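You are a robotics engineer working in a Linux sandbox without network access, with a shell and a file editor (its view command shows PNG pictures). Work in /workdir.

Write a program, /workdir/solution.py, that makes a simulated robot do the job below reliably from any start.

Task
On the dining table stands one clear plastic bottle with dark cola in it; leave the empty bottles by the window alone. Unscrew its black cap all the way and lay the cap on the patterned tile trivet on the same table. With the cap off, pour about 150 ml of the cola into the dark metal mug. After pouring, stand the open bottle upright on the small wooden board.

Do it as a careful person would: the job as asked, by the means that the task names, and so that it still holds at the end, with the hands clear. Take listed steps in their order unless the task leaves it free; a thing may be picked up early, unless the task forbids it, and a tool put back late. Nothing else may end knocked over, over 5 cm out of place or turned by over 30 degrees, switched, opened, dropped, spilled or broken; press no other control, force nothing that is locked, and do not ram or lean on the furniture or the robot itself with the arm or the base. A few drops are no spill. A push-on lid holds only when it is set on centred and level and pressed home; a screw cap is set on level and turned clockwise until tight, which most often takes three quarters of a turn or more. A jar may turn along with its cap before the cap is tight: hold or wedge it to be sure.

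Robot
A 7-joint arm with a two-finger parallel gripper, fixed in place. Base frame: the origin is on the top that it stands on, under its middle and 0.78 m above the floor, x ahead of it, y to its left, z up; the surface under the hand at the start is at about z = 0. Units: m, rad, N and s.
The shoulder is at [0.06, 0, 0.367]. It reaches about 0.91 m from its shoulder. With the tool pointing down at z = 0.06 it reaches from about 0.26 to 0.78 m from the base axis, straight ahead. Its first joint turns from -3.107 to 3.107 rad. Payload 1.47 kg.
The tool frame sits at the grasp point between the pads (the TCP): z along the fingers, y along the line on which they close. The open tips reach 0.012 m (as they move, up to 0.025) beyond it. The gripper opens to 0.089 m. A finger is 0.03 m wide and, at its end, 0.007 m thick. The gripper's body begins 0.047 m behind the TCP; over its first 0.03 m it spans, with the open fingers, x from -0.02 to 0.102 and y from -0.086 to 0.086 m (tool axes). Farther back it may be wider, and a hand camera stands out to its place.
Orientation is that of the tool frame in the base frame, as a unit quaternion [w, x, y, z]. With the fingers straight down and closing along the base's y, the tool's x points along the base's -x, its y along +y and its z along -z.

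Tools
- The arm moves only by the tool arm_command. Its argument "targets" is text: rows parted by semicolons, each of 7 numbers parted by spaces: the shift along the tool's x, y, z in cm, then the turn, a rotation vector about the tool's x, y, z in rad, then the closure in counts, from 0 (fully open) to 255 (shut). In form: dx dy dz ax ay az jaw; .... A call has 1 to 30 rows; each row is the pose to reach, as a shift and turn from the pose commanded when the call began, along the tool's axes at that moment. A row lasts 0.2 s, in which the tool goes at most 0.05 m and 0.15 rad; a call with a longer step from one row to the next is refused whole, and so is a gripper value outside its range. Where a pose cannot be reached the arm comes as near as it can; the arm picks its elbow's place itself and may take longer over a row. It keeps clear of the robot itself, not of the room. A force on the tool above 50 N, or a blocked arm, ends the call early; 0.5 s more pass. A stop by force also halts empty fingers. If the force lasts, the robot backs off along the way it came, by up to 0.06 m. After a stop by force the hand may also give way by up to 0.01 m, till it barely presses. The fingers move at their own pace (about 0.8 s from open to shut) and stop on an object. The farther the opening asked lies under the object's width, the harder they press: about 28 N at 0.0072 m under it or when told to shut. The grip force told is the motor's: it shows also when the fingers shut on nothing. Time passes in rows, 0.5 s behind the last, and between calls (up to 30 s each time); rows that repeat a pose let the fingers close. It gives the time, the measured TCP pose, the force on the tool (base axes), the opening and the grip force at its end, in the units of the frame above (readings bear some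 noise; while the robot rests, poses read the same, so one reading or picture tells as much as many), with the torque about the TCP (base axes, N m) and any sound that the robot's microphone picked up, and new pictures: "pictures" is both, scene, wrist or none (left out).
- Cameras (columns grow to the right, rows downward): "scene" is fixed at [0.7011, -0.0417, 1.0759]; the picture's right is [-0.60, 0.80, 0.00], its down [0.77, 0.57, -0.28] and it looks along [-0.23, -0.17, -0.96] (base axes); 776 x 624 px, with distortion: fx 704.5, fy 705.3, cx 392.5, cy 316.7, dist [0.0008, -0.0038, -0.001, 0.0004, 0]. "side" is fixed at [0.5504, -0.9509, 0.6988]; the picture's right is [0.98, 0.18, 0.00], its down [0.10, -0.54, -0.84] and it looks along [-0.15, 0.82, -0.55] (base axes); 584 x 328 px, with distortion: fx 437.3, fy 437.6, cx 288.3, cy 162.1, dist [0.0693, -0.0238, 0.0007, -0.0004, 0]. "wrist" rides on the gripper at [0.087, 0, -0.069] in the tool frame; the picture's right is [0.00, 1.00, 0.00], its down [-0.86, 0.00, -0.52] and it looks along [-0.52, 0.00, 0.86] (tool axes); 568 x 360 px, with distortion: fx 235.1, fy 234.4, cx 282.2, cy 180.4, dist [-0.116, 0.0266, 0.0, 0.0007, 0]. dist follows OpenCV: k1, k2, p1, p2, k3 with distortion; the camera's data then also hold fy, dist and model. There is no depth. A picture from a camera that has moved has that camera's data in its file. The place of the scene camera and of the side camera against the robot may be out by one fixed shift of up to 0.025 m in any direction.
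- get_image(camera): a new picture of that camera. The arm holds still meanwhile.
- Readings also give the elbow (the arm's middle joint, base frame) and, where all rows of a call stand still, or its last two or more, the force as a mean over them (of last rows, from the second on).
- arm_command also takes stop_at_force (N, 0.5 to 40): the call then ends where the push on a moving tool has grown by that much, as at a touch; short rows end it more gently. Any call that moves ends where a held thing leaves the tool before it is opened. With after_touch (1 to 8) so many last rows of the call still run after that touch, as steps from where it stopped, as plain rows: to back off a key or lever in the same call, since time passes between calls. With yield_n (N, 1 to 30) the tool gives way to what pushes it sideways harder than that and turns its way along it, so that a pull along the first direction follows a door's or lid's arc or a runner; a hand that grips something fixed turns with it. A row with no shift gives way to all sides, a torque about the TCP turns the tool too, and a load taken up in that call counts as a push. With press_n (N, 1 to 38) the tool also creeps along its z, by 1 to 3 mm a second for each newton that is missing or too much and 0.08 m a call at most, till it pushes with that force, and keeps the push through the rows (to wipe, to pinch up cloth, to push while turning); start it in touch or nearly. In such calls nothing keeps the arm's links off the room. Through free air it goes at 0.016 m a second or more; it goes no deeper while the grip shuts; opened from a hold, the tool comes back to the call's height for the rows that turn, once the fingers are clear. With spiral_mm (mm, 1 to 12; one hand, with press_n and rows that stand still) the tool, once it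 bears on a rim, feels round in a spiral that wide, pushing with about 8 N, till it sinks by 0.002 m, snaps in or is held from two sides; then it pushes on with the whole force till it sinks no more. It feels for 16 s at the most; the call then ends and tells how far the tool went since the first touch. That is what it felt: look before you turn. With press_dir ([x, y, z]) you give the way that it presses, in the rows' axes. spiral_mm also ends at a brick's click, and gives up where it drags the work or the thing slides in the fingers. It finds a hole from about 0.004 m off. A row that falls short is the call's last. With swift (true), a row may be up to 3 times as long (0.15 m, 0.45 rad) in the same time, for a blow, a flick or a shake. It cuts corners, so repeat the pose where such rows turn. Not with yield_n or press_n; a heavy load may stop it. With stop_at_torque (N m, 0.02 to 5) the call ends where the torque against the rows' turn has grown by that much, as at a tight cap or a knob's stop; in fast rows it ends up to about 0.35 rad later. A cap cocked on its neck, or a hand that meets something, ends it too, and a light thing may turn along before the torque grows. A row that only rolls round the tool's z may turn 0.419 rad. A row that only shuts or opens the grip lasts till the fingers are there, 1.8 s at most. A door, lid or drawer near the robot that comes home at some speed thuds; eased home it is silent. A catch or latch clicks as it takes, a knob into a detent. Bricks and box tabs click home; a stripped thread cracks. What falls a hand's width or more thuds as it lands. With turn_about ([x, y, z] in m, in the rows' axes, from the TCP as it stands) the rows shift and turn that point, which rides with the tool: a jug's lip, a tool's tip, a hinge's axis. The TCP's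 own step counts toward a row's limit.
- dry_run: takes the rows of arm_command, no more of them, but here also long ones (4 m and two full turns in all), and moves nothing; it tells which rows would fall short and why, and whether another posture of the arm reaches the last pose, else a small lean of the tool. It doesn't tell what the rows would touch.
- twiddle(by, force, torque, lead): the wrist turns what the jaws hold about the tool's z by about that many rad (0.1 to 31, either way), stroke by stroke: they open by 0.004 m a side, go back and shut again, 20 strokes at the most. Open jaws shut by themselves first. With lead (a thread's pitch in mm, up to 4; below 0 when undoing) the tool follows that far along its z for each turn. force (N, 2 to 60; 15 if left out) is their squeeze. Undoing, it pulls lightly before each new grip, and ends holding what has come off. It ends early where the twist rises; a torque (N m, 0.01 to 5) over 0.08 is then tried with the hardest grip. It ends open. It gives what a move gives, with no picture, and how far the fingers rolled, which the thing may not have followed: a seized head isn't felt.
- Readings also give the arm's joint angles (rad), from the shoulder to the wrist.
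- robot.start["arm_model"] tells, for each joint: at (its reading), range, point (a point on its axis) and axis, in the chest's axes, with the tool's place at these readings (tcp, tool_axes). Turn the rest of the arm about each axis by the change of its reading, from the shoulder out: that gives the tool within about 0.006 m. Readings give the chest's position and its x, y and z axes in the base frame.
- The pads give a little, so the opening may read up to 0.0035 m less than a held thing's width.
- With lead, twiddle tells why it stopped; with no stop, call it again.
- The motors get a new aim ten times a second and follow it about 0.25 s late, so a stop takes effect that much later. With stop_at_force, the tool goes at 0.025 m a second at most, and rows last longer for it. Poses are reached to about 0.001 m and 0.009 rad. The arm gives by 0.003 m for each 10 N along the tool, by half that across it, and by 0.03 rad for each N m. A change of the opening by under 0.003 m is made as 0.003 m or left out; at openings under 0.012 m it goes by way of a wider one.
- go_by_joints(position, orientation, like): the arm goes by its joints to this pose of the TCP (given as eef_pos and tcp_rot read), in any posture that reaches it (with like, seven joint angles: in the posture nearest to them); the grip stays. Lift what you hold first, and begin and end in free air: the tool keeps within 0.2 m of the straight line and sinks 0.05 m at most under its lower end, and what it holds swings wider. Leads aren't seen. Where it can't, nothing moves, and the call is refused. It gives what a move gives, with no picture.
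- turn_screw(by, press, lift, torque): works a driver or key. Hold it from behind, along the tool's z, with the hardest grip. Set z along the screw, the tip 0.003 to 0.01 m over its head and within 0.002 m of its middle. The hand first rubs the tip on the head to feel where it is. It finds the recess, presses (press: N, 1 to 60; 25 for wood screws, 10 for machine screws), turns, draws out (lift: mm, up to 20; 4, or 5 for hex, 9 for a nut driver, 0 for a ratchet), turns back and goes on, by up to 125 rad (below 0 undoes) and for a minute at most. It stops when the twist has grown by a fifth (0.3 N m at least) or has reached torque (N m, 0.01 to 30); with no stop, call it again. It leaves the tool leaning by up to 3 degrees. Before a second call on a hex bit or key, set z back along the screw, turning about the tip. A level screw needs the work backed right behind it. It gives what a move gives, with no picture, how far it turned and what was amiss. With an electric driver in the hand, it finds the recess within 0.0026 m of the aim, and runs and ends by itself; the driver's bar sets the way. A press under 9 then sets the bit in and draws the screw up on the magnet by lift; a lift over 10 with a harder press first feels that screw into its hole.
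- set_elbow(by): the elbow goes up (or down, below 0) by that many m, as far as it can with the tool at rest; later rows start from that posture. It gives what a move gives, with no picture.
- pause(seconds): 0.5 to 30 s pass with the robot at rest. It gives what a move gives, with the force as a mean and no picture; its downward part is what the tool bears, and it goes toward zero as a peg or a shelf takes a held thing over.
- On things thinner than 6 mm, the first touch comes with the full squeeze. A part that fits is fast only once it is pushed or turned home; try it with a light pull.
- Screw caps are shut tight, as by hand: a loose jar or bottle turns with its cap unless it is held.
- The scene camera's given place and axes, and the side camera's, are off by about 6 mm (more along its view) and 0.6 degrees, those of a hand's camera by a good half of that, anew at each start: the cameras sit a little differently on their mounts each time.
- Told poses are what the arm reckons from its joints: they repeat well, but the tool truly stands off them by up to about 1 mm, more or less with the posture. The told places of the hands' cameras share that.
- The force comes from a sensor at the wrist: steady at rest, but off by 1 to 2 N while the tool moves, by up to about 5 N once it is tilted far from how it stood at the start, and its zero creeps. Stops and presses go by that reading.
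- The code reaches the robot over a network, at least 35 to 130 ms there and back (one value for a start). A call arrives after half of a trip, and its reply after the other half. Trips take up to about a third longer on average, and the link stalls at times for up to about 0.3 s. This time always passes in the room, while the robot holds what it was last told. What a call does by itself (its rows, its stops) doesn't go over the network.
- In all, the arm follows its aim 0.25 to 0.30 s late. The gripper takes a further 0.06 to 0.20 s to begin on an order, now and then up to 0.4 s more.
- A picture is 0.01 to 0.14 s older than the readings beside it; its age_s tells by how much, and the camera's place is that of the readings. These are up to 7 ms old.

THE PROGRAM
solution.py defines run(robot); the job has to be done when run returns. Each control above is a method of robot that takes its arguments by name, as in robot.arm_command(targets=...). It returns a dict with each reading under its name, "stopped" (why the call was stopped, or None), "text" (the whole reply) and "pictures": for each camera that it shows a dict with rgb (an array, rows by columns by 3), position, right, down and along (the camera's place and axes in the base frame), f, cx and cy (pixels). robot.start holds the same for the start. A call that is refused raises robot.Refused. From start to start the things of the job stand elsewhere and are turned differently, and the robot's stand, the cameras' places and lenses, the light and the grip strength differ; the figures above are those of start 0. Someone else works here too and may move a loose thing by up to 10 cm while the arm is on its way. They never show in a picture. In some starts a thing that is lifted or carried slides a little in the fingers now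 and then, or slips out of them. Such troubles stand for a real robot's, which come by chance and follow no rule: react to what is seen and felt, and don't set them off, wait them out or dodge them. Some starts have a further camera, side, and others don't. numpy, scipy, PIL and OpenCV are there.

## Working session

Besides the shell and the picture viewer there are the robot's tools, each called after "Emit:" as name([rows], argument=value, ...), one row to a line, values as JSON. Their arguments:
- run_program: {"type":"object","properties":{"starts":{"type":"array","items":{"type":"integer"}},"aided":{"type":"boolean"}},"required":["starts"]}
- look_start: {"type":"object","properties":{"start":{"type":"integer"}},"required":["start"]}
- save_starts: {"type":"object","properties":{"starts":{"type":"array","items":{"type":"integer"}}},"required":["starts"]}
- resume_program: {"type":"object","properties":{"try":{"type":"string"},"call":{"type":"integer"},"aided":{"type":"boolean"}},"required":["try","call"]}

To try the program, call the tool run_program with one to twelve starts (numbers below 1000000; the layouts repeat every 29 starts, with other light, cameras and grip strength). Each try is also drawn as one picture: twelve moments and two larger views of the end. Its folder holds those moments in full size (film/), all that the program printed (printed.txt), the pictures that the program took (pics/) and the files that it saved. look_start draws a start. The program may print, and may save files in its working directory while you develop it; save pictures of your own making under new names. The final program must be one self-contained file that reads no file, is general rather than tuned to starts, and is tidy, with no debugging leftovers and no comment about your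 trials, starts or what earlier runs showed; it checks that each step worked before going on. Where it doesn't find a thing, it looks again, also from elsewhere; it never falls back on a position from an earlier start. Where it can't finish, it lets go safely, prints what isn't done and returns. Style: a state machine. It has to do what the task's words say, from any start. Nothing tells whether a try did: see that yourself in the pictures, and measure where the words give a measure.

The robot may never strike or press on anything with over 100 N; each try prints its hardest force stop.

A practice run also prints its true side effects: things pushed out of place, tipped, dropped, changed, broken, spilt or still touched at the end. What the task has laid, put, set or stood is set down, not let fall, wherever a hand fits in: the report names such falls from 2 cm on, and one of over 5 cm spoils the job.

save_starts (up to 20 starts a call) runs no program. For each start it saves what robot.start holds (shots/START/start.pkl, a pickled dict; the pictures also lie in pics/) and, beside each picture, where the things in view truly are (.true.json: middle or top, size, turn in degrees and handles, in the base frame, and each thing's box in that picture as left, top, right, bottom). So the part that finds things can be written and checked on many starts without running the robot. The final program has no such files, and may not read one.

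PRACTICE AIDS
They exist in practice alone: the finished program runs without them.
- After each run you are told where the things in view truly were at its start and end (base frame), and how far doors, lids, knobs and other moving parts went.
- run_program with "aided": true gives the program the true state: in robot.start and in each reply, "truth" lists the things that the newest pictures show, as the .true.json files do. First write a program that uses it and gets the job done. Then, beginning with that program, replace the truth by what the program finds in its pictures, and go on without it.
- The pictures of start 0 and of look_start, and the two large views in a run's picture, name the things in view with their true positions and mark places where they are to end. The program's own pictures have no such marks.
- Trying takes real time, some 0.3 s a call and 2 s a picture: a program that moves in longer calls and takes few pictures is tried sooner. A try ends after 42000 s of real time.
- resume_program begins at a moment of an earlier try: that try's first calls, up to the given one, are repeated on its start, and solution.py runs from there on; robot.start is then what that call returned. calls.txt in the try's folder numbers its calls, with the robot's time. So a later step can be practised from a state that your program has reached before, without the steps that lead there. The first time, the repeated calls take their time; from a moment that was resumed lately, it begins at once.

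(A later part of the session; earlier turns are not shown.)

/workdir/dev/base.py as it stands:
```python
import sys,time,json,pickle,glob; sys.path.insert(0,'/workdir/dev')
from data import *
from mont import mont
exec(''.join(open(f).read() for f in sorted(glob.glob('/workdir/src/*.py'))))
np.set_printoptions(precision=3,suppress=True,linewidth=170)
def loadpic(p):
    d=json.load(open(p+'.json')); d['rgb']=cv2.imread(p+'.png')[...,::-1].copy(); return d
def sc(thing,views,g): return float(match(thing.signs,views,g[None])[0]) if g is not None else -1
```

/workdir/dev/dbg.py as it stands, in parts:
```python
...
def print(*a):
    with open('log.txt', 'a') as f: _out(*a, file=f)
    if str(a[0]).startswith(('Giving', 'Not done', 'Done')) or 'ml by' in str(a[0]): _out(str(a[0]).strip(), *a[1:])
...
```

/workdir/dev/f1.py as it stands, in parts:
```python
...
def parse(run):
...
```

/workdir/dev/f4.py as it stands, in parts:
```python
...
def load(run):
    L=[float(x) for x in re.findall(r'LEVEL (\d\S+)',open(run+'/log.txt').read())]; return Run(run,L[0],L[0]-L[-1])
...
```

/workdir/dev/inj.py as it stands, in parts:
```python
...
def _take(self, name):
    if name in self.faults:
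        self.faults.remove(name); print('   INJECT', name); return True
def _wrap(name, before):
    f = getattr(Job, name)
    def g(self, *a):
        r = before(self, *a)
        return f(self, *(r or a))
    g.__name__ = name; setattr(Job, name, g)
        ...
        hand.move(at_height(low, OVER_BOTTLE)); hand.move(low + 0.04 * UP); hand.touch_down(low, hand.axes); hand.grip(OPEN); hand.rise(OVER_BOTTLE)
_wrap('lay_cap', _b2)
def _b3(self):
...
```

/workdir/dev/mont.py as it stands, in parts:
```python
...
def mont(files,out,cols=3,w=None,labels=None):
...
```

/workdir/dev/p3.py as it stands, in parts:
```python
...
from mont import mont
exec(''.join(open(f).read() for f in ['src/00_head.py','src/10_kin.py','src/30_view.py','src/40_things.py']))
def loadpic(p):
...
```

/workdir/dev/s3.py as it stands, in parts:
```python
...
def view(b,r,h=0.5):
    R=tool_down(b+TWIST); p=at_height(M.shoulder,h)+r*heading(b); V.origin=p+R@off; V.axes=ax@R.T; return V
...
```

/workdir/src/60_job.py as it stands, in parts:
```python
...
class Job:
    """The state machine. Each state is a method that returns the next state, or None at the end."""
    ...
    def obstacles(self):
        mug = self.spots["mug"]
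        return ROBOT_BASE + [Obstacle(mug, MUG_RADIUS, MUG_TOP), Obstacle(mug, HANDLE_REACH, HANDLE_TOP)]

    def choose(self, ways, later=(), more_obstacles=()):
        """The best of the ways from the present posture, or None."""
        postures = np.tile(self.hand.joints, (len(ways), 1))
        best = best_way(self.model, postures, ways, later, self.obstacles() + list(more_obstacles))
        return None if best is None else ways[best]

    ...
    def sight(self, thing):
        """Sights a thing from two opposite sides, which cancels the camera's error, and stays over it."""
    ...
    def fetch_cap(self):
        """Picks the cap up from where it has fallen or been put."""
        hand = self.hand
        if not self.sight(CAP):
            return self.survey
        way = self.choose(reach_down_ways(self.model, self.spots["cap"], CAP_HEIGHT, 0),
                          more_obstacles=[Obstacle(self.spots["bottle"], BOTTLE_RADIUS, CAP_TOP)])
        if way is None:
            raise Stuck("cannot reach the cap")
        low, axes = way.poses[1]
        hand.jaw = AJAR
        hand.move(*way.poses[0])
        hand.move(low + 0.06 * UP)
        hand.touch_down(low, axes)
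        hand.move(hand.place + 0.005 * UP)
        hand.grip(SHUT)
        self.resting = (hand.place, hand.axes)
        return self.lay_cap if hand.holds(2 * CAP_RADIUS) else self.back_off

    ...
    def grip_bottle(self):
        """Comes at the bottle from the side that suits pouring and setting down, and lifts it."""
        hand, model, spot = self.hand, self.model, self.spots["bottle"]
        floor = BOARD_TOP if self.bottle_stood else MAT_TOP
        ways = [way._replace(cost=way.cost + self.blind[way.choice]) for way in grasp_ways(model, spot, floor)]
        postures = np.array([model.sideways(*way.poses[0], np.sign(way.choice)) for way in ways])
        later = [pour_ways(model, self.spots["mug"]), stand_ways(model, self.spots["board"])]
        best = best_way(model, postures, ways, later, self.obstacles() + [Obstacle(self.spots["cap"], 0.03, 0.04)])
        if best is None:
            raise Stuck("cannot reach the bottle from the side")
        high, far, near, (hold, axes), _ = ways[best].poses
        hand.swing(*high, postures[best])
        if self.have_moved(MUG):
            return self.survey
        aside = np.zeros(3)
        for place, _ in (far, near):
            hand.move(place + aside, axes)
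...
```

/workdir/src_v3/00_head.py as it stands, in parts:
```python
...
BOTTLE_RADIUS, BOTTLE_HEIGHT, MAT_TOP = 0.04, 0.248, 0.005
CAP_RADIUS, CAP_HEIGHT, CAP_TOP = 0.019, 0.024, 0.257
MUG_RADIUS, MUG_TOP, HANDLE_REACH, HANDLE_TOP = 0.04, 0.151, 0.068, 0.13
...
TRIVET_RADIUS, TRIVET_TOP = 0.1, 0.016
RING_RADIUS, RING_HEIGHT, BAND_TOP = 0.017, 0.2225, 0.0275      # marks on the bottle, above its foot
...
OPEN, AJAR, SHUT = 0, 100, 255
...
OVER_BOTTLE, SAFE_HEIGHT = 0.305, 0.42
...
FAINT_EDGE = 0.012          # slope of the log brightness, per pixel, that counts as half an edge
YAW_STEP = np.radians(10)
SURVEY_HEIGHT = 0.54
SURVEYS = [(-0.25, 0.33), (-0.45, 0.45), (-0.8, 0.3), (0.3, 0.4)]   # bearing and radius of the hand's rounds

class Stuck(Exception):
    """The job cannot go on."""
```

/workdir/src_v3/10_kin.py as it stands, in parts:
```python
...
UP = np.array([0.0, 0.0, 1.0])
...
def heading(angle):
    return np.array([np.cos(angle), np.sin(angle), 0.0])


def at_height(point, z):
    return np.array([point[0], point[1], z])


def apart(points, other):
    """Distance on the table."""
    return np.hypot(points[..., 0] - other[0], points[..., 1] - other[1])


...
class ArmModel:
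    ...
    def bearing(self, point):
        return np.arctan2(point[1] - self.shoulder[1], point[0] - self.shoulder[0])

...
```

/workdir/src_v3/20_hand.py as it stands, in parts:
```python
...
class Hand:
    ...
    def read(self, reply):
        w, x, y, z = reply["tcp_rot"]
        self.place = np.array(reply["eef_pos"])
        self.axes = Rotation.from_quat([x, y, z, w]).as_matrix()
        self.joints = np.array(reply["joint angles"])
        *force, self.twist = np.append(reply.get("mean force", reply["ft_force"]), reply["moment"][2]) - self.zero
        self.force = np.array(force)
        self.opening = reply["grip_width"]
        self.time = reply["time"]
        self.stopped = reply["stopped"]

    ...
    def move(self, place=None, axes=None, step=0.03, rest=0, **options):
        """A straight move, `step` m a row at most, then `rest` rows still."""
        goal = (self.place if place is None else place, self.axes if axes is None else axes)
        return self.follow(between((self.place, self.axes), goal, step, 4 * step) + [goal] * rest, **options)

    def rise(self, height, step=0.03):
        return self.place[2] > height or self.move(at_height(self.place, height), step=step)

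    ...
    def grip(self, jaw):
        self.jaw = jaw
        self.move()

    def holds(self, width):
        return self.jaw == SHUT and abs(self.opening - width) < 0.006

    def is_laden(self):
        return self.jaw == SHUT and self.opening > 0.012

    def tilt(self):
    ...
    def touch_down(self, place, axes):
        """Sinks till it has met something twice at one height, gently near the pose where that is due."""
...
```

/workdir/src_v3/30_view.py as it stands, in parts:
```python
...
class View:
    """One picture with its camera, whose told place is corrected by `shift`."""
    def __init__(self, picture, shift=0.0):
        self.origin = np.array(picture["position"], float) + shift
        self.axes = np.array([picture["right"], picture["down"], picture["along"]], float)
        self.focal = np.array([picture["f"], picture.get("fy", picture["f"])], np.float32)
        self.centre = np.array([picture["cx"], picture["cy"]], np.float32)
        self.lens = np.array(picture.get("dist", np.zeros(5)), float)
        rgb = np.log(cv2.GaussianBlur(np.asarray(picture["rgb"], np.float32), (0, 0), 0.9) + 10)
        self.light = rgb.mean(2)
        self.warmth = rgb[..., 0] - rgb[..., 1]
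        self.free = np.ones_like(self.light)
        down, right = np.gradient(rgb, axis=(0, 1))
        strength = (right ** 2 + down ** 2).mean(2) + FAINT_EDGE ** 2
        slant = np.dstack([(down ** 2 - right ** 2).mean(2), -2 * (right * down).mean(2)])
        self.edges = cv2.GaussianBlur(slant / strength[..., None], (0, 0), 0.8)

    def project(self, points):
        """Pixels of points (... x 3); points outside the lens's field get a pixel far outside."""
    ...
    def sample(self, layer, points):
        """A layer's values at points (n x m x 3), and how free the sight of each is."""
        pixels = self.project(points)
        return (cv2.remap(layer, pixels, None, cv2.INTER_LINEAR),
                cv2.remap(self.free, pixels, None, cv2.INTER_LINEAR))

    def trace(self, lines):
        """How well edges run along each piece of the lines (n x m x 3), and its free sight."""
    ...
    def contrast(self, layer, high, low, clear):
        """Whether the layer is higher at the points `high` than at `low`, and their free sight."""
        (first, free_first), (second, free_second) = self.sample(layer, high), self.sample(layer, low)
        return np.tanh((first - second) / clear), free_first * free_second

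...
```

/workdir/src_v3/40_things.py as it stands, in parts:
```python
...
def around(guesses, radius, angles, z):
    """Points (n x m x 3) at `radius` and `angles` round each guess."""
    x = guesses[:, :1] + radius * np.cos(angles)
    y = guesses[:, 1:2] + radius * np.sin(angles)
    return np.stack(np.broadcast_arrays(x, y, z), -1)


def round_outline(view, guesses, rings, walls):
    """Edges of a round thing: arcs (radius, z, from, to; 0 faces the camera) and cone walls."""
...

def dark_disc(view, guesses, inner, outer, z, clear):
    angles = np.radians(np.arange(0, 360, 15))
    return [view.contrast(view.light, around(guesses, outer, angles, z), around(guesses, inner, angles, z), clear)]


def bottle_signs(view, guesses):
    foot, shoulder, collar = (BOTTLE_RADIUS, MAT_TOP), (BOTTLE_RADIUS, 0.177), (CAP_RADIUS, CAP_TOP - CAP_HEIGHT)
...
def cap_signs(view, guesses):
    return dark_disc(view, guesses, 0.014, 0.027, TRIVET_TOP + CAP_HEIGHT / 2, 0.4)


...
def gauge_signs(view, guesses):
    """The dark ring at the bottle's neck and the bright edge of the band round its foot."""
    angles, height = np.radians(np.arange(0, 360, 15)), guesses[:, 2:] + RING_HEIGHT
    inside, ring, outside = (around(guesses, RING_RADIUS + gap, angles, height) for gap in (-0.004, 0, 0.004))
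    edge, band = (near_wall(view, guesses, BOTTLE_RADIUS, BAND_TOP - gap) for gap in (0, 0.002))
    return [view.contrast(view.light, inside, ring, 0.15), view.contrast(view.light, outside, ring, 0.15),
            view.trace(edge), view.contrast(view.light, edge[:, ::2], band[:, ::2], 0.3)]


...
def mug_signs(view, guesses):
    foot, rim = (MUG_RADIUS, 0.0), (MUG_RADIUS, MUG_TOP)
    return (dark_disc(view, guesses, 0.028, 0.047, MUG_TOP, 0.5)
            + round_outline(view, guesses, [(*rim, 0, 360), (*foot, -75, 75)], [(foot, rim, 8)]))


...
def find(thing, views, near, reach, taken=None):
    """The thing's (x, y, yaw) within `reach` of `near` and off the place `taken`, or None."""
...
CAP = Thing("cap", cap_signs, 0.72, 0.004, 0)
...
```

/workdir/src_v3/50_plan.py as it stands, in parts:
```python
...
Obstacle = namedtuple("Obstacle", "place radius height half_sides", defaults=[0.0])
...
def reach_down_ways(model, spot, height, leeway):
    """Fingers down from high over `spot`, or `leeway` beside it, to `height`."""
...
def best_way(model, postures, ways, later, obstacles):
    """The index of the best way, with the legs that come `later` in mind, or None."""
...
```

View /workdir/view/m.png

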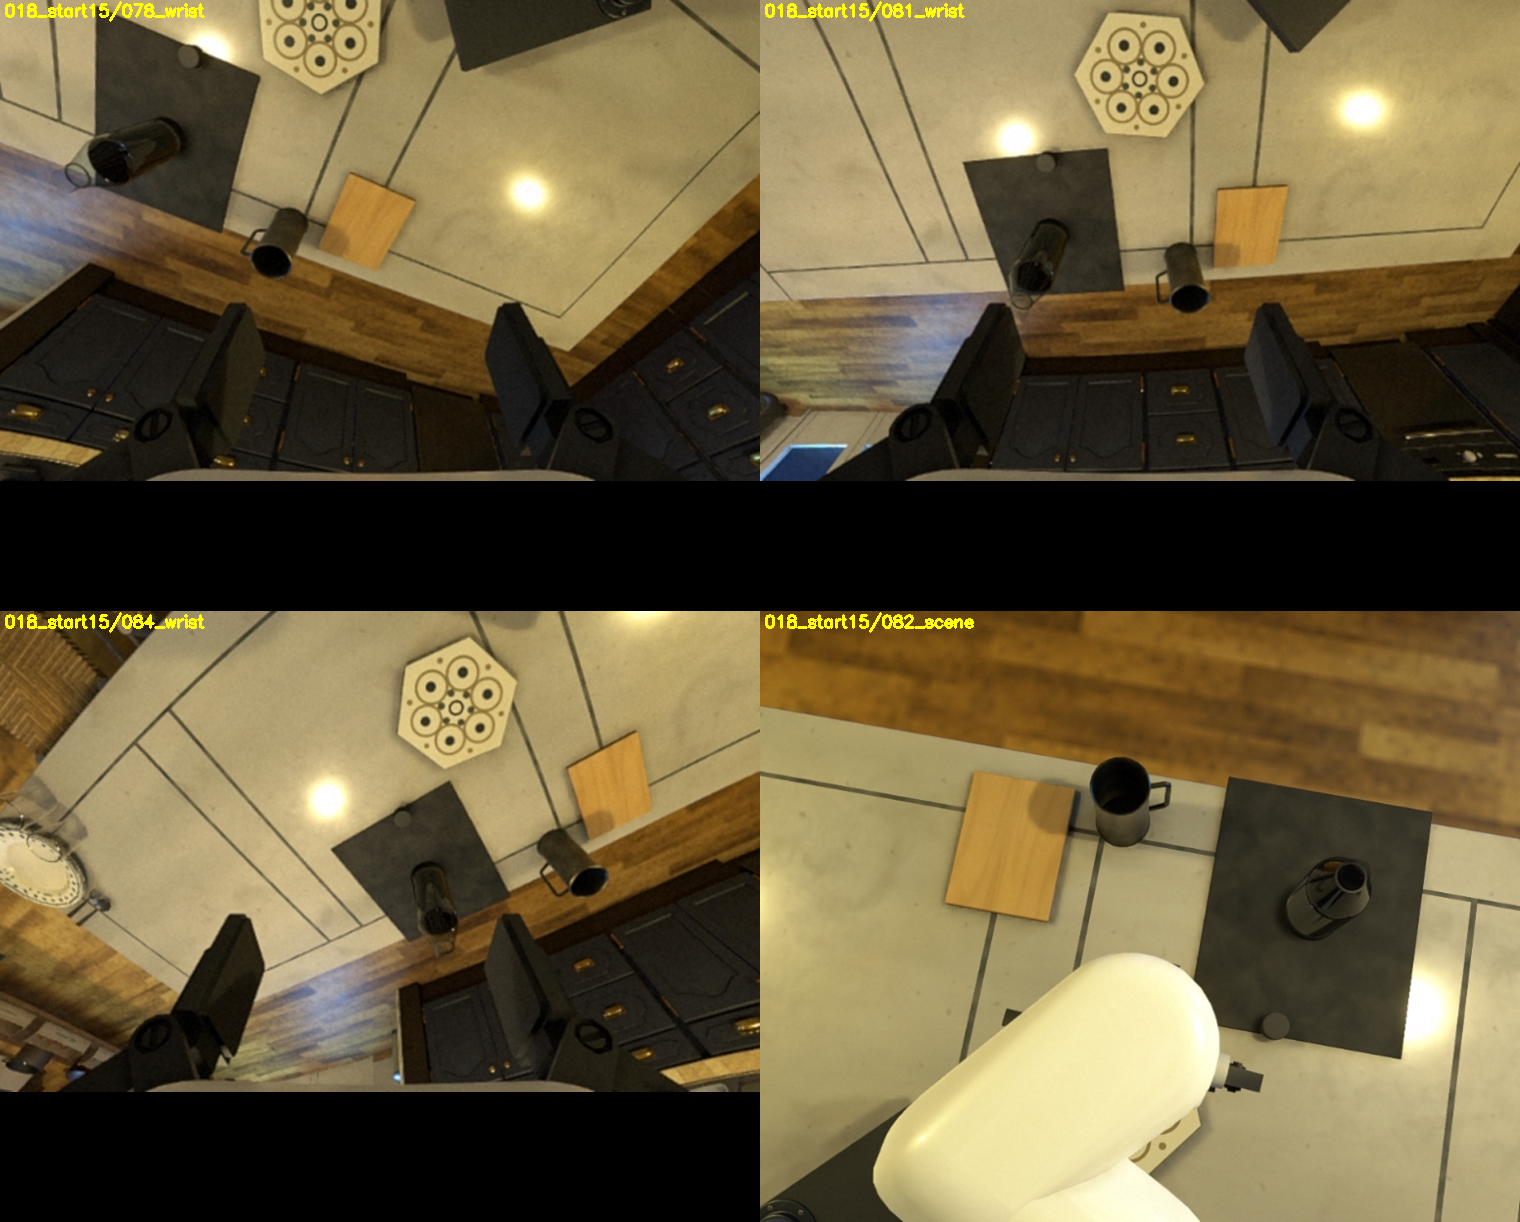

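```bash
cd /workdir && cat > dev/c3.py <<'EOF'
exec(open('/workdir/dev/f1.py').read().split("if __name"+"__")[0])
def surveys(run):
    W=[(f[:-5],json.load(open(f))) for f in sorted(glob.glob(run+'/pics/*_wrist.json'))][1:]
    W=[(f,j) for f,j in W if j['position'][2]>0.55]
    return [[View(loadpic(f)) for f,_ in W[i:i+3]] for i in range(3,len(W)-2,3)]
def new_signs(view, guesses, gain=1.0):
    angles, z = np.radians(np.arange(0, 361, 15)), 0.028
    inside, outside = (around(guesses, r, angles[1:] - np.radians(7.5), z) for r in (0.014, 0.027))
    darker, free = view.contrast(view.light, outside, inside, 0.4)
    outlined = view.trace(around(guesses, CAP_RADIUS, angles, z))[0]
    if not hasattr(view,'dim'): view.dim=np.percentile(view.light,80)-0.4
    dark = view.sample(view.light, inside)[0] < view.dim
    return [(np.where(dark, np.maximum(darker, gain*outlined), darker), free)]
if __name__=='__main__':
  for run in sorted(sum((glob.glob(p) for p in sys.argv[1:]),[])):
    R=[r for r in parse(run) if r['who'].startswith('move<touch_down<lay_cap') or r['who'].startswith('move<touch_down<_b2')]
    if not R: continue
    true=R[-1]['p']*[1,1,0]
    for V in surveys(run)[-2:] if '018_start15' not in run else surveys(run):
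        out=[]
        for th in (CAP._replace(sure=-1), CAP._replace(sure=-1,signs=new_signs)):
            g=find(th,V,true,0.02); f=find(th,V,np.array([.45,.0,0]),0.6,true)
            out.append('%.2f d=%.3f | false %.2f %s'%(sc(th,V,g),apart(g,true),sc(th,V,f),f[:2].round(2)))
        p=V[1].sample(V[1].light,around(g[None],0.005,np.array([0.,3.]),0.028))[0].mean()
        print(run[-12:],'     '.join(out),' cap light %.2f p80 %.2f'%(p,np.percentile(V[1].light,80)))
EOF
time python3 dev/c3.py 'runs/018_start15' 'runs/019_*' 'runs/017_start10*'
```

```text
017_start106 0.89 d=0.008 | false 0.64 [0.75 0.4 ]     0.91 d=0.007 | false 0.67 [0.75 0.4 ]  cap light 4.01 p80 5.07
017_start106 0.88 d=0.008 | false 0.64 [0.74 0.4 ]     0.90 d=0.008 | false 0.66 [0.74 0.4 ]  cap light 3.92 p80 4.99
017_start107 0.95 d=0.008 | false 0.58 [0.47 0.1 ]     0.96 d=0.007 | false 0.64 [0.64 0.14]  cap light 4.11 p80 5.15
017_start107 0.95 d=0.008 | false 0.59 [0.42 0.52]     0.96 d=0.006 | false 0.65 [0.42 0.52]  cap light 4.04 p80 5.08
017_start108 0.93 d=0.005 | false 0.59 [0.18 0.38]     0.95 d=0.006 | false 0.63 [0.21 0.3 ]  cap light 4.22 p80 5.28
017_start108 0.93 d=0.006 | false 0.63 [0.18 0.38]     0.95 d=0.006 | false 0.66 [0.18 0.38]  cap light 4.19 p80 5.25
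017_start109 0.92 d=0.007 | false 0.57 [0.48 0.1 ]     0.94 d=0.007 | false 0.59 [0.48 0.1 ]  cap light 3.99 p80 5.01
017_start109 0.92 d=0.006 | false 0.58 [0.48 0.1 ]     0.94 d=0.007 | false 0.60 [0.48 0.1 ]  cap light 4.05 p80 5.06
/018_start15 0.54 d=0.030 | false 0.59 [0.52 0.37]     0.78 d=0.003 | false 0.65 [0.52 0.38]  cap light 4.38 p80 5.07
/018_start15 0.50 d=0.029 | false 0.53 [0.6  0.47]     0.76 d=0.003 | false 0.56 [0.55 0.36]  cap light 4.19 p80 5.02
/018_start15 0.51 d=0.025 | false 0.62 [ 0.29 -0.47]     0.74 d=0.003 | false 0.67 [ 0.27 -0.45]  cap light 4.22 p80 5.04
/018_start15 0.65 d=0.027 | false 0.62 [0.11 0.2 ]     0.85 d=0.004 | false 0.65 [0.52 0.38]  cap light 0.00 p80 4.96
/019_start13 0.95 d=0.006 | false 0.59 [0.44 0.14]     0.95 d=0.006 | false 0.66 [0.26 0.33]  cap light 4.15 p80 5.20
/019_start13 0.94 d=0.006 | false 0.59 [0.44 0.13]     0.95 d=0.006 | false 0.68 [0.26 0.33]  cap light 4.26 p80 5.32
/019_start15 0.98 d=0.007 | false 0.60 [0.52 0.37]     0.98 d=0.007 | false 0.67 [0.52 0.38]  cap light 3.51 p80 5.10
/019_start15 0.98 d=0.007 | false 0.63 [0.52 0.38]     0.98 d=0.006 | false 0.68 [0.52 0.38]  cap light 3.49 p80 5.05
/019_start21 0.90 d=0.005 | false 0.58 [ 0.63 -0.04]     0.89 d=0.005 | false 0.61 [0.72 0.16]  cap light 4.05 p80 5.05
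/019_start21 0.89 d=0.005 | false 0.58 [ 0.63 -0.04]     0.90 d=0.005 | false 0.64 [0.44 0.14]  cap light 3.96 p80 4.99
/019_start25 0.88 d=0.007 | false 0.62 [0.44 0.54]     0.90 d=0.007 | false 0.64 [0.27 0.36]  cap light 4.14 p80 5.17
/019_start25 0.88 d=0.007 | false 0.61 [0.44 0.54]     0.90 d=0.007 | false 0.64 [0.44 0.54]  cap light 4.04 p80 5.09
real	1m0.915s
user	0m59.818s
sys	0m0.458s
```

```bash
cd /workdir && python3 - <<'EOF'
import re
def sub(path, old, new):
    s=open(path).read(); assert s.count(old)==1,(path,old,s.count(old)); open(path,'w').write(s.replace(old,new))
sub('src/40_things.py','''def dark_disc(view, guesses, inner, outer, z, clear):
    angles = np.radians(np.arange(0, 360, 15))
    return [view.contrast(view.light, around(guesses, outer, angles, z), around(guesses, inner, angles, z), clear)]


''','')
sub('src/40_things.py','''    return dark_disc(view, guesses, 0.014, 0.027, TRIVET_TOP + CAP_HEIGHT / 2, 0.4)
''','''    """A loose cap is darker than what lies round it or, on the dark mat, at least outlined."""
    z = MAT_TOP + CAP_HEIGHT
    inside, outside = (around(guesses, radius, CIRCLE, z) for radius in (0.014, 0.027))
    darker, free = view.contrast(view.light, outside, inside, 0.4)
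    outlined, _ = view.trace(around(guesses, CAP_RADIUS, np.append(CIRCLE, 0), z))
    dark = view.sample(view.light, inside)[0] < view.dim
    return [(np.where(dark, np.maximum(darker, outlined), darker), free)]
''')
sub('src/40_things.py','''    angles, height = np.radians(np.arange(0, 360, 15)), guesses[:, 2:] + RING_HEIGHT
    inside, ring, outside = (around(guesses, RING_RADIUS + gap, angles, height) for gap in (-0.004, 0, 0.004))
''','''    height = guesses[:, 2:] + RING_HEIGHT
    inside, ring, outside = (around(guesses, RING_RADIUS + gap, CIRCLE, height) for gap in (-0.004, 0, 0.004))
''')
sub('src/40_things.py','''    return (dark_disc(view, guesses, 0.028, 0.047, MUG_TOP, 0.5)
            + round_outline(view, guesses, [(*rim, 0, 360), (*foot, -75, 75)], [(foot, rim, 8)]))
''','''    inside, outside = (around(guesses, radius, CIRCLE, MUG_TOP) for radius in (0.028, 0.047))
    outline = round_outline(view, guesses, [(*rim, 0, 360), (*foot, -75, 75)], [(foot, rim, 8)])
    return [view.contrast(view.light, outside, inside, 0.5)] + outline
''')
sub('src/00_head.py','''YAW_STEP = np.radians(10)
''','''YAW_STEP = np.radians(10)
CIRCLE = np.radians(np.arange(0, 360, 15))
''')
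sub('src/30_view.py','''        self.warmth =''','''        self.dim = np.percentile(self.light, 80) - 0.4    # clearly darker than the table
        self.warmth =''')
sub('src/20_hand.py','''        self.opening = reply["grip_width"]
''','''        self.opening, self.squeeze = reply["grip_width"], reply["grasp_force"]
''')
sub('src/20_hand.py','''        return self.jaw == SHUT and abs(self.opening - width) < 0.006

    def is_laden(self):
        return self.jaw == SHUT and self.opening > 0.012
''','''        return self.is_laden() and abs(self.opening - width) < 0.006

    def is_laden(self):
        return self.jaw == SHUT and self.opening > 0.012 and self.squeeze > 8
''')
EOF
grep -h ' w 0.0[37]' runs/01[5-9]_*/log.txt | sed 's/.* w \([0-9.]*\) \([0-9.]*\) .*/\1 \2/' | awk '{print substr($1,1,5), int($2/4)*4}' | sort | uniq -c; cat dev/mkinj.py
```

```text
     38 0.036 24
     18 0.036 28
     26 0.037 20
    617 0.037 24
    164 0.037 28
      2 0.038 24
     42 0.075 24
      1 0.075 28
     58 0.076 20
    224 0.076 24
      8 0.076 28
      6 0.077 20
     83 0.077 24
     18 0.077 28
      3 0.078 20
    133 0.078 24
     35 0.078 28
    138 0.079 24
     23 0.079 28
import pickle,sys
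F=eval(sys.argv[1]); L=[(list(pickle.load(open('shots/%d/start.pkl'%s,'rb'))['eef_pos']),f) for s,f in F.items()]
open('dev/injx.py','w').write(open('dev/inj.py').read().replace('__FAULTS__',repr([([float(x) for x in p],f) for p,f in L])))
```

```bash
cd /workdir && python3 - <<'EOF'
def sub(path, old, new):
    s=open(path).read(); assert s.count(old)==1,(path,old,s.count(old)); open(path,'w').write(s.replace(old,new))
sub('src/60_job.py','''        """Picks the cap up from where it has fallen or been put."""
        hand = self.hand
        if not self.sight(CAP):
            return self.survey
        way = self.choose(reach_down_ways(self.model, self.spots["cap"], CAP_HEIGHT, 0),
                          more_obstacles=[Obstacle(self.spots["bottle"], BOTTLE_RADIUS, CAP_TOP)])
        if way is None:
            raise Stuck("cannot reach the cap")
''','''        """Picks the cap up from where it has fallen; if the bottle is in the way, that is dealt with first."""
        hand = self.hand
        if not self.sight(CAP):
            return self.survey
        way = self.choose(reach_down_ways(self.model, self.spots["cap"], CAP_HEIGHT, 0),
                          more_obstacles=[Obstacle(self.spots["bottle"], BOTTLE_RADIUS, CAP_TOP)])
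        if way is None:
            if self.bottle_stood:
                raise Stuck("cannot reach the cap")
            hand.rise(SAFE_HEIGHT)
            return self.grip_bottle
''')
sub('src/60_job.py','''        best = best_way(model, postures, ways, later, self.obstacles() + [Obstacle(self.spots["cap"], 0.03, 0.04)])
''','''        cap = Obstacle(self.spots["cap"], CAP_RADIUS, TRIVET_TOP + CAP_HEIGHT)
        best = best_way(model, postures, ways, later, self.obstacles() + [cap])
''')
sub('dev/inj.py','''_wrap('lay_cap', _b2)''','''    for name, d, a in (('capmat', 0.108, 0.0), ('capmat2', 0.125, 0.8), ('capmat3', 0.11, -0.7)):
      if _take(self, name):
        hand = self.hand; hand.rise(OVER_BOTTLE, step=0.01); b = self.spots['bottle']; az = self.model.bearing(b) + a; low = at_height(b - d * heading(az), 0.029)
        way = self.choose(reach_down_ways(self.model, low, 0.029, 0), more_obstacles=[Obstacle(b, BOTTLE_RADIUS, CAP_TOP)])
        print('   way', way)
        if way:
            hand.move(*way.poses[0]); hand.move(low + 0.04 * UP, step=0.01, stop_at_force=10); hand.touch_down(low, hand.axes); hand.grip(AJAR); hand.rise(OVER_BOTTLE)
_wrap('lay_cap', _b2)
_ch = Job.choose
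def _choose(self, ways, later=(), more_obstacles=()):
    if more_obstacles and self.hand.jaw != SHUT and _take(self, 'capnear'): return None
    return _ch(self, ways, later, more_obstacles)
Job.choose = _choose''')
EOF
python3 dev/mkinj.py "{17:['capmat'],20:['capmat2','capnear'],27:['capmat3']}" && bash dev/build.sh dbg injx && echo ok
```

```text
ok
```

Emit:
run_program(starts=[17,20,27])

```text
start 17: the program ran to its end; ended at 381 s after 261 calls; force stops 0; side effects: none; picture: runs/020_start17/film.png
truly, at the start (base frame, m): soda bottle middle [0.693, 0.127, 0.129], turned 45.0 degrees; middle pewter measure middle [0.54, 0.387, 0.075], turned -109.0 degrees; small board middle [0.396, 0.452, 0.006], turned 45.0 degrees; lid middle [0.693, 0.127, 0.245], turned 45.0 degrees
truly, at the end (base frame, m): soda bottle middle [0.4, 0.444, 0.136], turned 89.0 degrees; middle pewter measure middle [0.54, 0.387, 0.075], turned -109.0 degrees; small board middle [0.396, 0.452, 0.006], turned 45.0 degrees
Poured 150 ml by weight, 151 ml by level.
Done, with 150 ml poured.

start 20: the program ran to its end; ended at 319 s after 185 calls; force stops 0; side effects: none; picture: runs/020_start20/film.png
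truly, at the start (base frame, m): soda bottle middle [0.693, 0.127, 0.129], turned 45.0 degrees; middle pewter measure middle [0.49, 0.269, 0.075], turned -145.0 degrees; small board middle [0.396, 0.452, 0.006], turned 45.0 degrees; lid middle [0.693, 0.127, 0.245], turned 45.0 degrees
truly, at the end (base frame, m): soda bottle middle [0.397, 0.456, 0.136], turned 76.0 degrees; middle pewter measure middle [0.49, 0.269, 0.075], turned -145.0 degrees; small board middle [0.396, 0.452, 0.006], turned 45.0 degrees
Poured 155 ml by weight, 143 ml by level.
Done, with 146 ml poured.

start 27: the program ran to its end; ended at 141 s after 92 calls; force stops 0; side effects: none; picture: runs/020_start27/film.png
truly, at the start (base frame, m): soda bottle middle [0.693, 0.057, 0.129], turned 45.0 degrees; middle pewter measure middle [0.583, 0.326, 0.075], turned 25.0 degrees; small board middle [0.396, 0.382, 0.006], turned 45.0 degrees; lid middle [0.693, 0.057, 0.245], turned 45.0 degrees
truly, at the end (base frame, m): soda bottle middle [0.694, 0.063, 0.129], turned 87.0 degrees; middle pewter measure middle [0.583, 0.326, 0.075], turned 25.0 degrees; small board middle [0.396, 0.382, 0.006], turned 45.0 degrees
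Giving up: cannot find the cap
Not done: lay the cap on the trivet, pour 150 ml into the mug (0 ml are in it), stand the bottle on the board
```

```bash
cd /workdir && for s in 17 20 27; do echo == $s; grep -n 'find cap\|INJECT\| s  \|left the\|touch_down<_b2' runs/020_start$s/log.txt | cut -c1-150 | head -70; done
```

```text
== 17
3:   0.0 s  survey
23:   6.9 s  grip_cap
33:  37.0 s  loosen_cap
42:  46.6 s  unscrew_cap
61:  72.3 s  lay_cap
62:   INJECT capmat
71:   . 89.5 move<touch_down<_b2<g [0.5885 0.1067 0.0374] F [-0.09 -0.01 -0.3 ] M [0.01, -0.02, 0.0] w 0.0375 27.7 q [-0.13  0.77  0.33  1.91 -0.45  0
72:   . 91.5 move<touch_down<_b2<g [0.5877 0.1073 0.0303] F [-0.09  0.09 -0.1 ] M [0.0, -0.04, 0.0] w 0.0375 27.7 q [-0.13  0.78  0.32  1.91 -0.46  0.
73:   . 92.8 move<touch_down<_b2<g [0.5876 0.1073 0.0303] F [-0.19 -0.01 -0.1 ] M [0.03, -0.04, 0.0] w 0.0375 28.2 q [-0.13  0.78  0.32  1.91 -0.46  0
77:  97.7 s  put_back
78:  97.7 s  back_off
82: 102.2 s  survey
102:      find cap 3 reach 0.6 [0.59   0.1035 0.    ] 0.68 d=0.255 MISS
106:      find cap 3 reach 0.6 [0.589  0.1045 0.    ] 0.65 d=0.253 MISS
110:      find cap 3 reach 0.6 [0.1108 0.2241 0.    ] 0.64 d=0.242 MISS
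114:      find cap 3 reach 0.6 [0.5906 0.1051 0.    ] 0.77 d=0.255 
115: 143.2 s  fetch_cap
117:      find cap 1 reach 0.04 [0.5908 0.1079 0.    ] 0.69 d=0.003 MISS
120:      find cap 1 reach 0.04 [0.5876 0.1057 0.    ] 0.75 d=0.003 
121: 154.4 s  survey
142:      find cap 3 reach 0.14 [0.59   0.1041 0.    ] 0.68 d=0.001 MISS
146:      find cap 3 reach 0.6 [0.5892 0.1043 0.    ] 0.67 d=0.254 MISS
150:      find cap 3 reach 0.6 [0.6274 0.5213 0.    ] 0.64 d=0.430 MISS
154:      find cap 3 reach 0.6 [0.5904 0.1051 0.    ] 0.77 d=0.255 
155: 190.6 s  fetch_cap
157:      find cap 1 reach 0.04 [0.5908 0.1083 0.    ] 0.71 d=0.003 MISS
160:      find cap 1 reach 0.04 [0.5876 0.1055 0.    ] 0.75 d=0.003 
161: 201.9 s  survey
182:      find cap 3 reach 0.14 [0.5902 0.1039 0.    ] 0.68 d=0.001 MISS
186:      find cap 3 reach 0.6 [0.5886 0.1047 0.    ] 0.65 d=0.253 MISS
190:      find cap 3 reach 0.6 [0.5368 0.3513 0.    ] 0.64 d=0.245 MISS
194:      find cap 3 reach 0.6 [0.5904 0.1051 0.    ] 0.78 d=0.255 
195: 235.0 s  fetch_cap
197:      find cap 1 reach 0.04 [0.5908 0.1081 0.    ] 0.73 d=0.003 
200:      find cap 1 reach 0.04 [0.5874 0.1053 0.    ] 0.75 d=0.003 
210: 259.6 s  lay_cap
220: 277.5 s  back_off
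224: 283.6 s  survey
244:      find cap 3 reach 0.14 [0.3338 0.0649 0.    ] 0.89 d=0.008 
245: 290.7 s  grip_bottle
256: 314.2 s  lift_bottle
261: 323.1 s  carry_bottle
264: 323.1 s  pour
295: 352.8 s  carry_bottle
298: 352.8 s  stand_bottle
312: 371.3 s  survey
332:      find cap 3 reach 0.14 [0.3352 0.0645 0.    ] 0.88 d=0.001 
== 20
3:   0.0 s  survey
23:  10.8 s  grip_cap
33:  41.0 s  loosen_cap
43:  51.0 s  unscrew_cap
61:  74.0 s  lay_cap
62:   INJECT capmat2
71:   . 92.5 move<touch_down<_b2<g [0.6255 0.0216 0.0379] F [ 0.09  0.17 -0.18] M [0.0, 0.0, 0.0] w 0.0376 28.1 q [ 0.15  0.79 -0.12  1.8   0.17  0.56
72:   . 94.4 move<touch_down<_b2<g [0.6248 0.0213 0.0295] F [-0.81  0.17  1.92] M [-0.01, 0.02, 0.01] w 0.0376 28.0 q [ 0.15  0.81 -0.12  1.79  0.17  
73:   . 95.6 move<touch_down<_b2<g [0.6251 0.0212 0.0295] F [-0.91 -0.23  1.82] M [0.03, -0.02, 0.0] w 0.0376 27.6 q [ 0.15  0.81 -0.12  1.79  0.17  0
76:  99.4 s  put_back
77:  99.4 s  back_off
81: 103.5 s  survey
101:      find cap 3 reach 0.6 [0.6295 0.0192 0.    ] 0.80 d=0.374 
102: 109.9 s  fetch_cap
104:      find cap 1 reach 0.04 [0.6265 0.0222 0.    ] 0.75 d=0.004 
107:      find cap 1 reach 0.04 [0.6251 0.0196 0.    ] 0.83 d=0.004 
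110:   INJECT capnear
112: 124.5 s  grip_bottle
123: 144.2 s  lift_bottle
128: 152.6 s  carry_bottle
131: 152.6 s  pour
154: 177.1 s  carry_bottle
157: 177.1 s  look_again
160: 180.5 s  put_back
165: 193.1 s  back_off
169: 199.1 s  survey
189:      find cap 3 reach 0.14 [0.6294 0.0207 0.    ] 0.80 d=0.004 
190: 208.5 s  fetch_cap
192:      find cap 1 reach 0.04 [0.6264 0.0223 0.    ] 0.76 d=0.003 
195:      find cap 1 reach 0.04 [0.625  0.0211 0.    ] 0.83 d=0.004 
205: 232.0 s  lay_cap
215: 249.6 s  back_off
219: 256.1 s  survey
239:      find cap 3 reach 0.14 [0.3288 0.0738 0.    ] 0.86 d=0.005 
240: 262.7 s  grip_bottle
251: 281.9 s  lift_bottle
256: 290.3 s  carry_bottle
258: 290.3 s  stand_bottle
271: 311.3 s  survey
291:      find cap 3 reach 0.14 [0.3292 0.0744 0.    ] 0.87 d=0.001 
== 27
3:   0.0 s  survey
23:  11.1 s  grip_cap
33:  40.8 s  loosen_cap
42:  49.5 s  unscrew_cap
61:  74.0 s  lay_cap
62:   INJECT capmat3
71:   . 90.9 move<touch_down<_b2<g [0.6022 0.1195 0.0371] F [ 0.    0.04 -0.09] M [-0.02, -0.01, -0.01] w 0.0376 27.1 q [-0.12  0.81  0.35  1.83 -0.47
72:   . 92.8 move<touch_down<_b2<g [0.6031 0.1202 0.0297] F [-0.2  -0.06  0.01] M [0.0, -0.05, 0.0] w 0.0376 27.4 q [-0.11  0.83  0.34  1.82 -0.47  0.
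73:   . 93.9 move<touch_down<_b2<g [0.603  0.1204 0.0297] F [-0.2   0.04  0.01] M [-0.01, -0.04, -0.01] w 0.0376 27.3 q [-0.11  0.83  0.34  1.82 -0.48
77:  98.9 s  put_back
78:  98.9 s  back_off
82: 102.9 s  survey
102:      find cap 3 reach 0.6 [0.5741 0.127  0.    ] 0.64 d=0.182 MISS
106:      find cap 3 reach 0.6 [0.5647 0.2858 0.    ] 0.58 d=0.261 MISS
110:      find cap 3 reach 0.6 [ 0.1537 -0.3972  0.    ] 0.68 d=0.540 MISS
114:      find cap 3 reach 0.6 [0.5797 0.139  0.    ] 0.68 d=0.190 MISS
```

View /workdir/runs/020_start27/film.png

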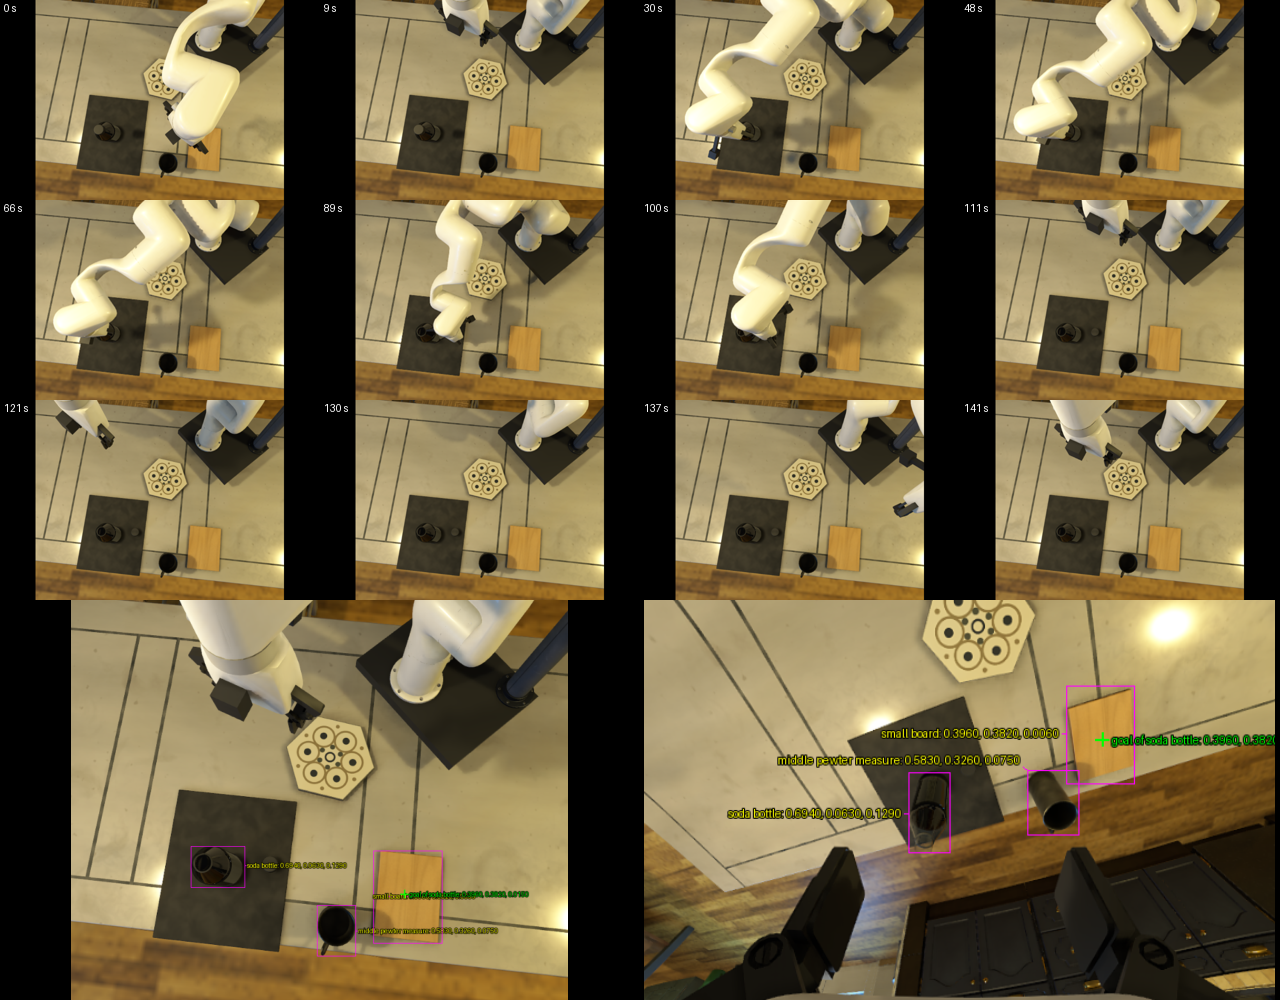

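```bash
cd /workdir && grep -n STANDS runs/020_start20/log.txt; sed -n 157,161p runs/020_start20/log.txt | cut -c1-200; cat > dev/c4.py <<'EOF'
exec(open('/workdir/dev/f1.py').read().split("if __name"+"__")[0])
ims=[]
for run in ['runs/020_start17','runs/020_start20','runs/020_start27']:
    true=[r for r in parse(run) if r['who'].startswith('move<touch_down<_b2')][-1]['p']*[1,1,0]
    W=[(f[:-5],json.load(open(f))) for f in sorted(glob.glob(run+'/pics/*_wrist.json'))][6:]
    row=[]
    for f,j in W[:14]:
        p=loadpic(f); v=View(p); u=v.project((true+[0,0,.029])[None])[0]; r=int(v.focal[0]*0.06/np.linalg.norm(v.origin-true))
        c=cv2.getRectSubPix(p['rgb'][...,::-1].copy(),(2*r,2*r),(float(u[0]),float(u[1])))
        row.append(cv2.resize(np.clip(c*1.8,0,255).astype(np.uint8),(200,200),interpolation=cv2.INTER_CUBIC))
    ims+=row+[np.zeros((200,200,3),np.uint8)]*(14-len(row))
mont(ims,'view/m.png',7)
EOF
python3 dev/c4.py
```

```text
114:      STANDS mug sight 0.30 borne 0.98 [ 0.    -0.002  0.   ] 
129:      STANDS mug sight 0.68 borne 0.61 [-0.002 -0.002  0.   ] 
130:      STANDS board sight 1.00 borne 0.89 [0. 0. 0.] 
133:      STANDS mug sight 0.74 borne 0.71 [0.    0.004 0.   ] 
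137:      STANDS mug sight 1.00 borne 0.84 [0. 0. 0.] 
155:      STANDS mug sight 0.73 borne 0.71 [0.    0.004 0.   ] 
156:      STANDS board sight 0.18 borne 0.50 [-0.004  0.     0.   ] GONE
242:      STANDS mug sight 1.00 borne 0.83 [0. 0. 0.] 
257:      STANDS mug sight 1.00 borne 0.80 [0. 0. 0.] 
260:      STANDS mug sight 1.00 borne 0.85 [0. 0. 0.] 
 177.1 s  look_again
   . 180.5 move<look_again [0.6877 0.1285 0.3417] F [ 0.    0.5  -7.49] M [0.02, 0.0, -0.06] w 0.0792 27.8 q [ 0.39  0.21 -0.16  2.11 -2.82  0.56 -0.21]  
      find mug 1 reach 0.14 [0.5027 0.2675 0.    ] 0.59 d=0.002 MISS
 180.5 s  put_back
   . 187.3 move<touch_down<put_back [0.6889 0.1276 0.1924] F [ 0.    0.   -7.29] M [0.01, 0.04, -0.02] w 0.0792 27.4 q [ 0.41  0.55 -0.15  2.13 -2.88  0.9  -0.04]  
```

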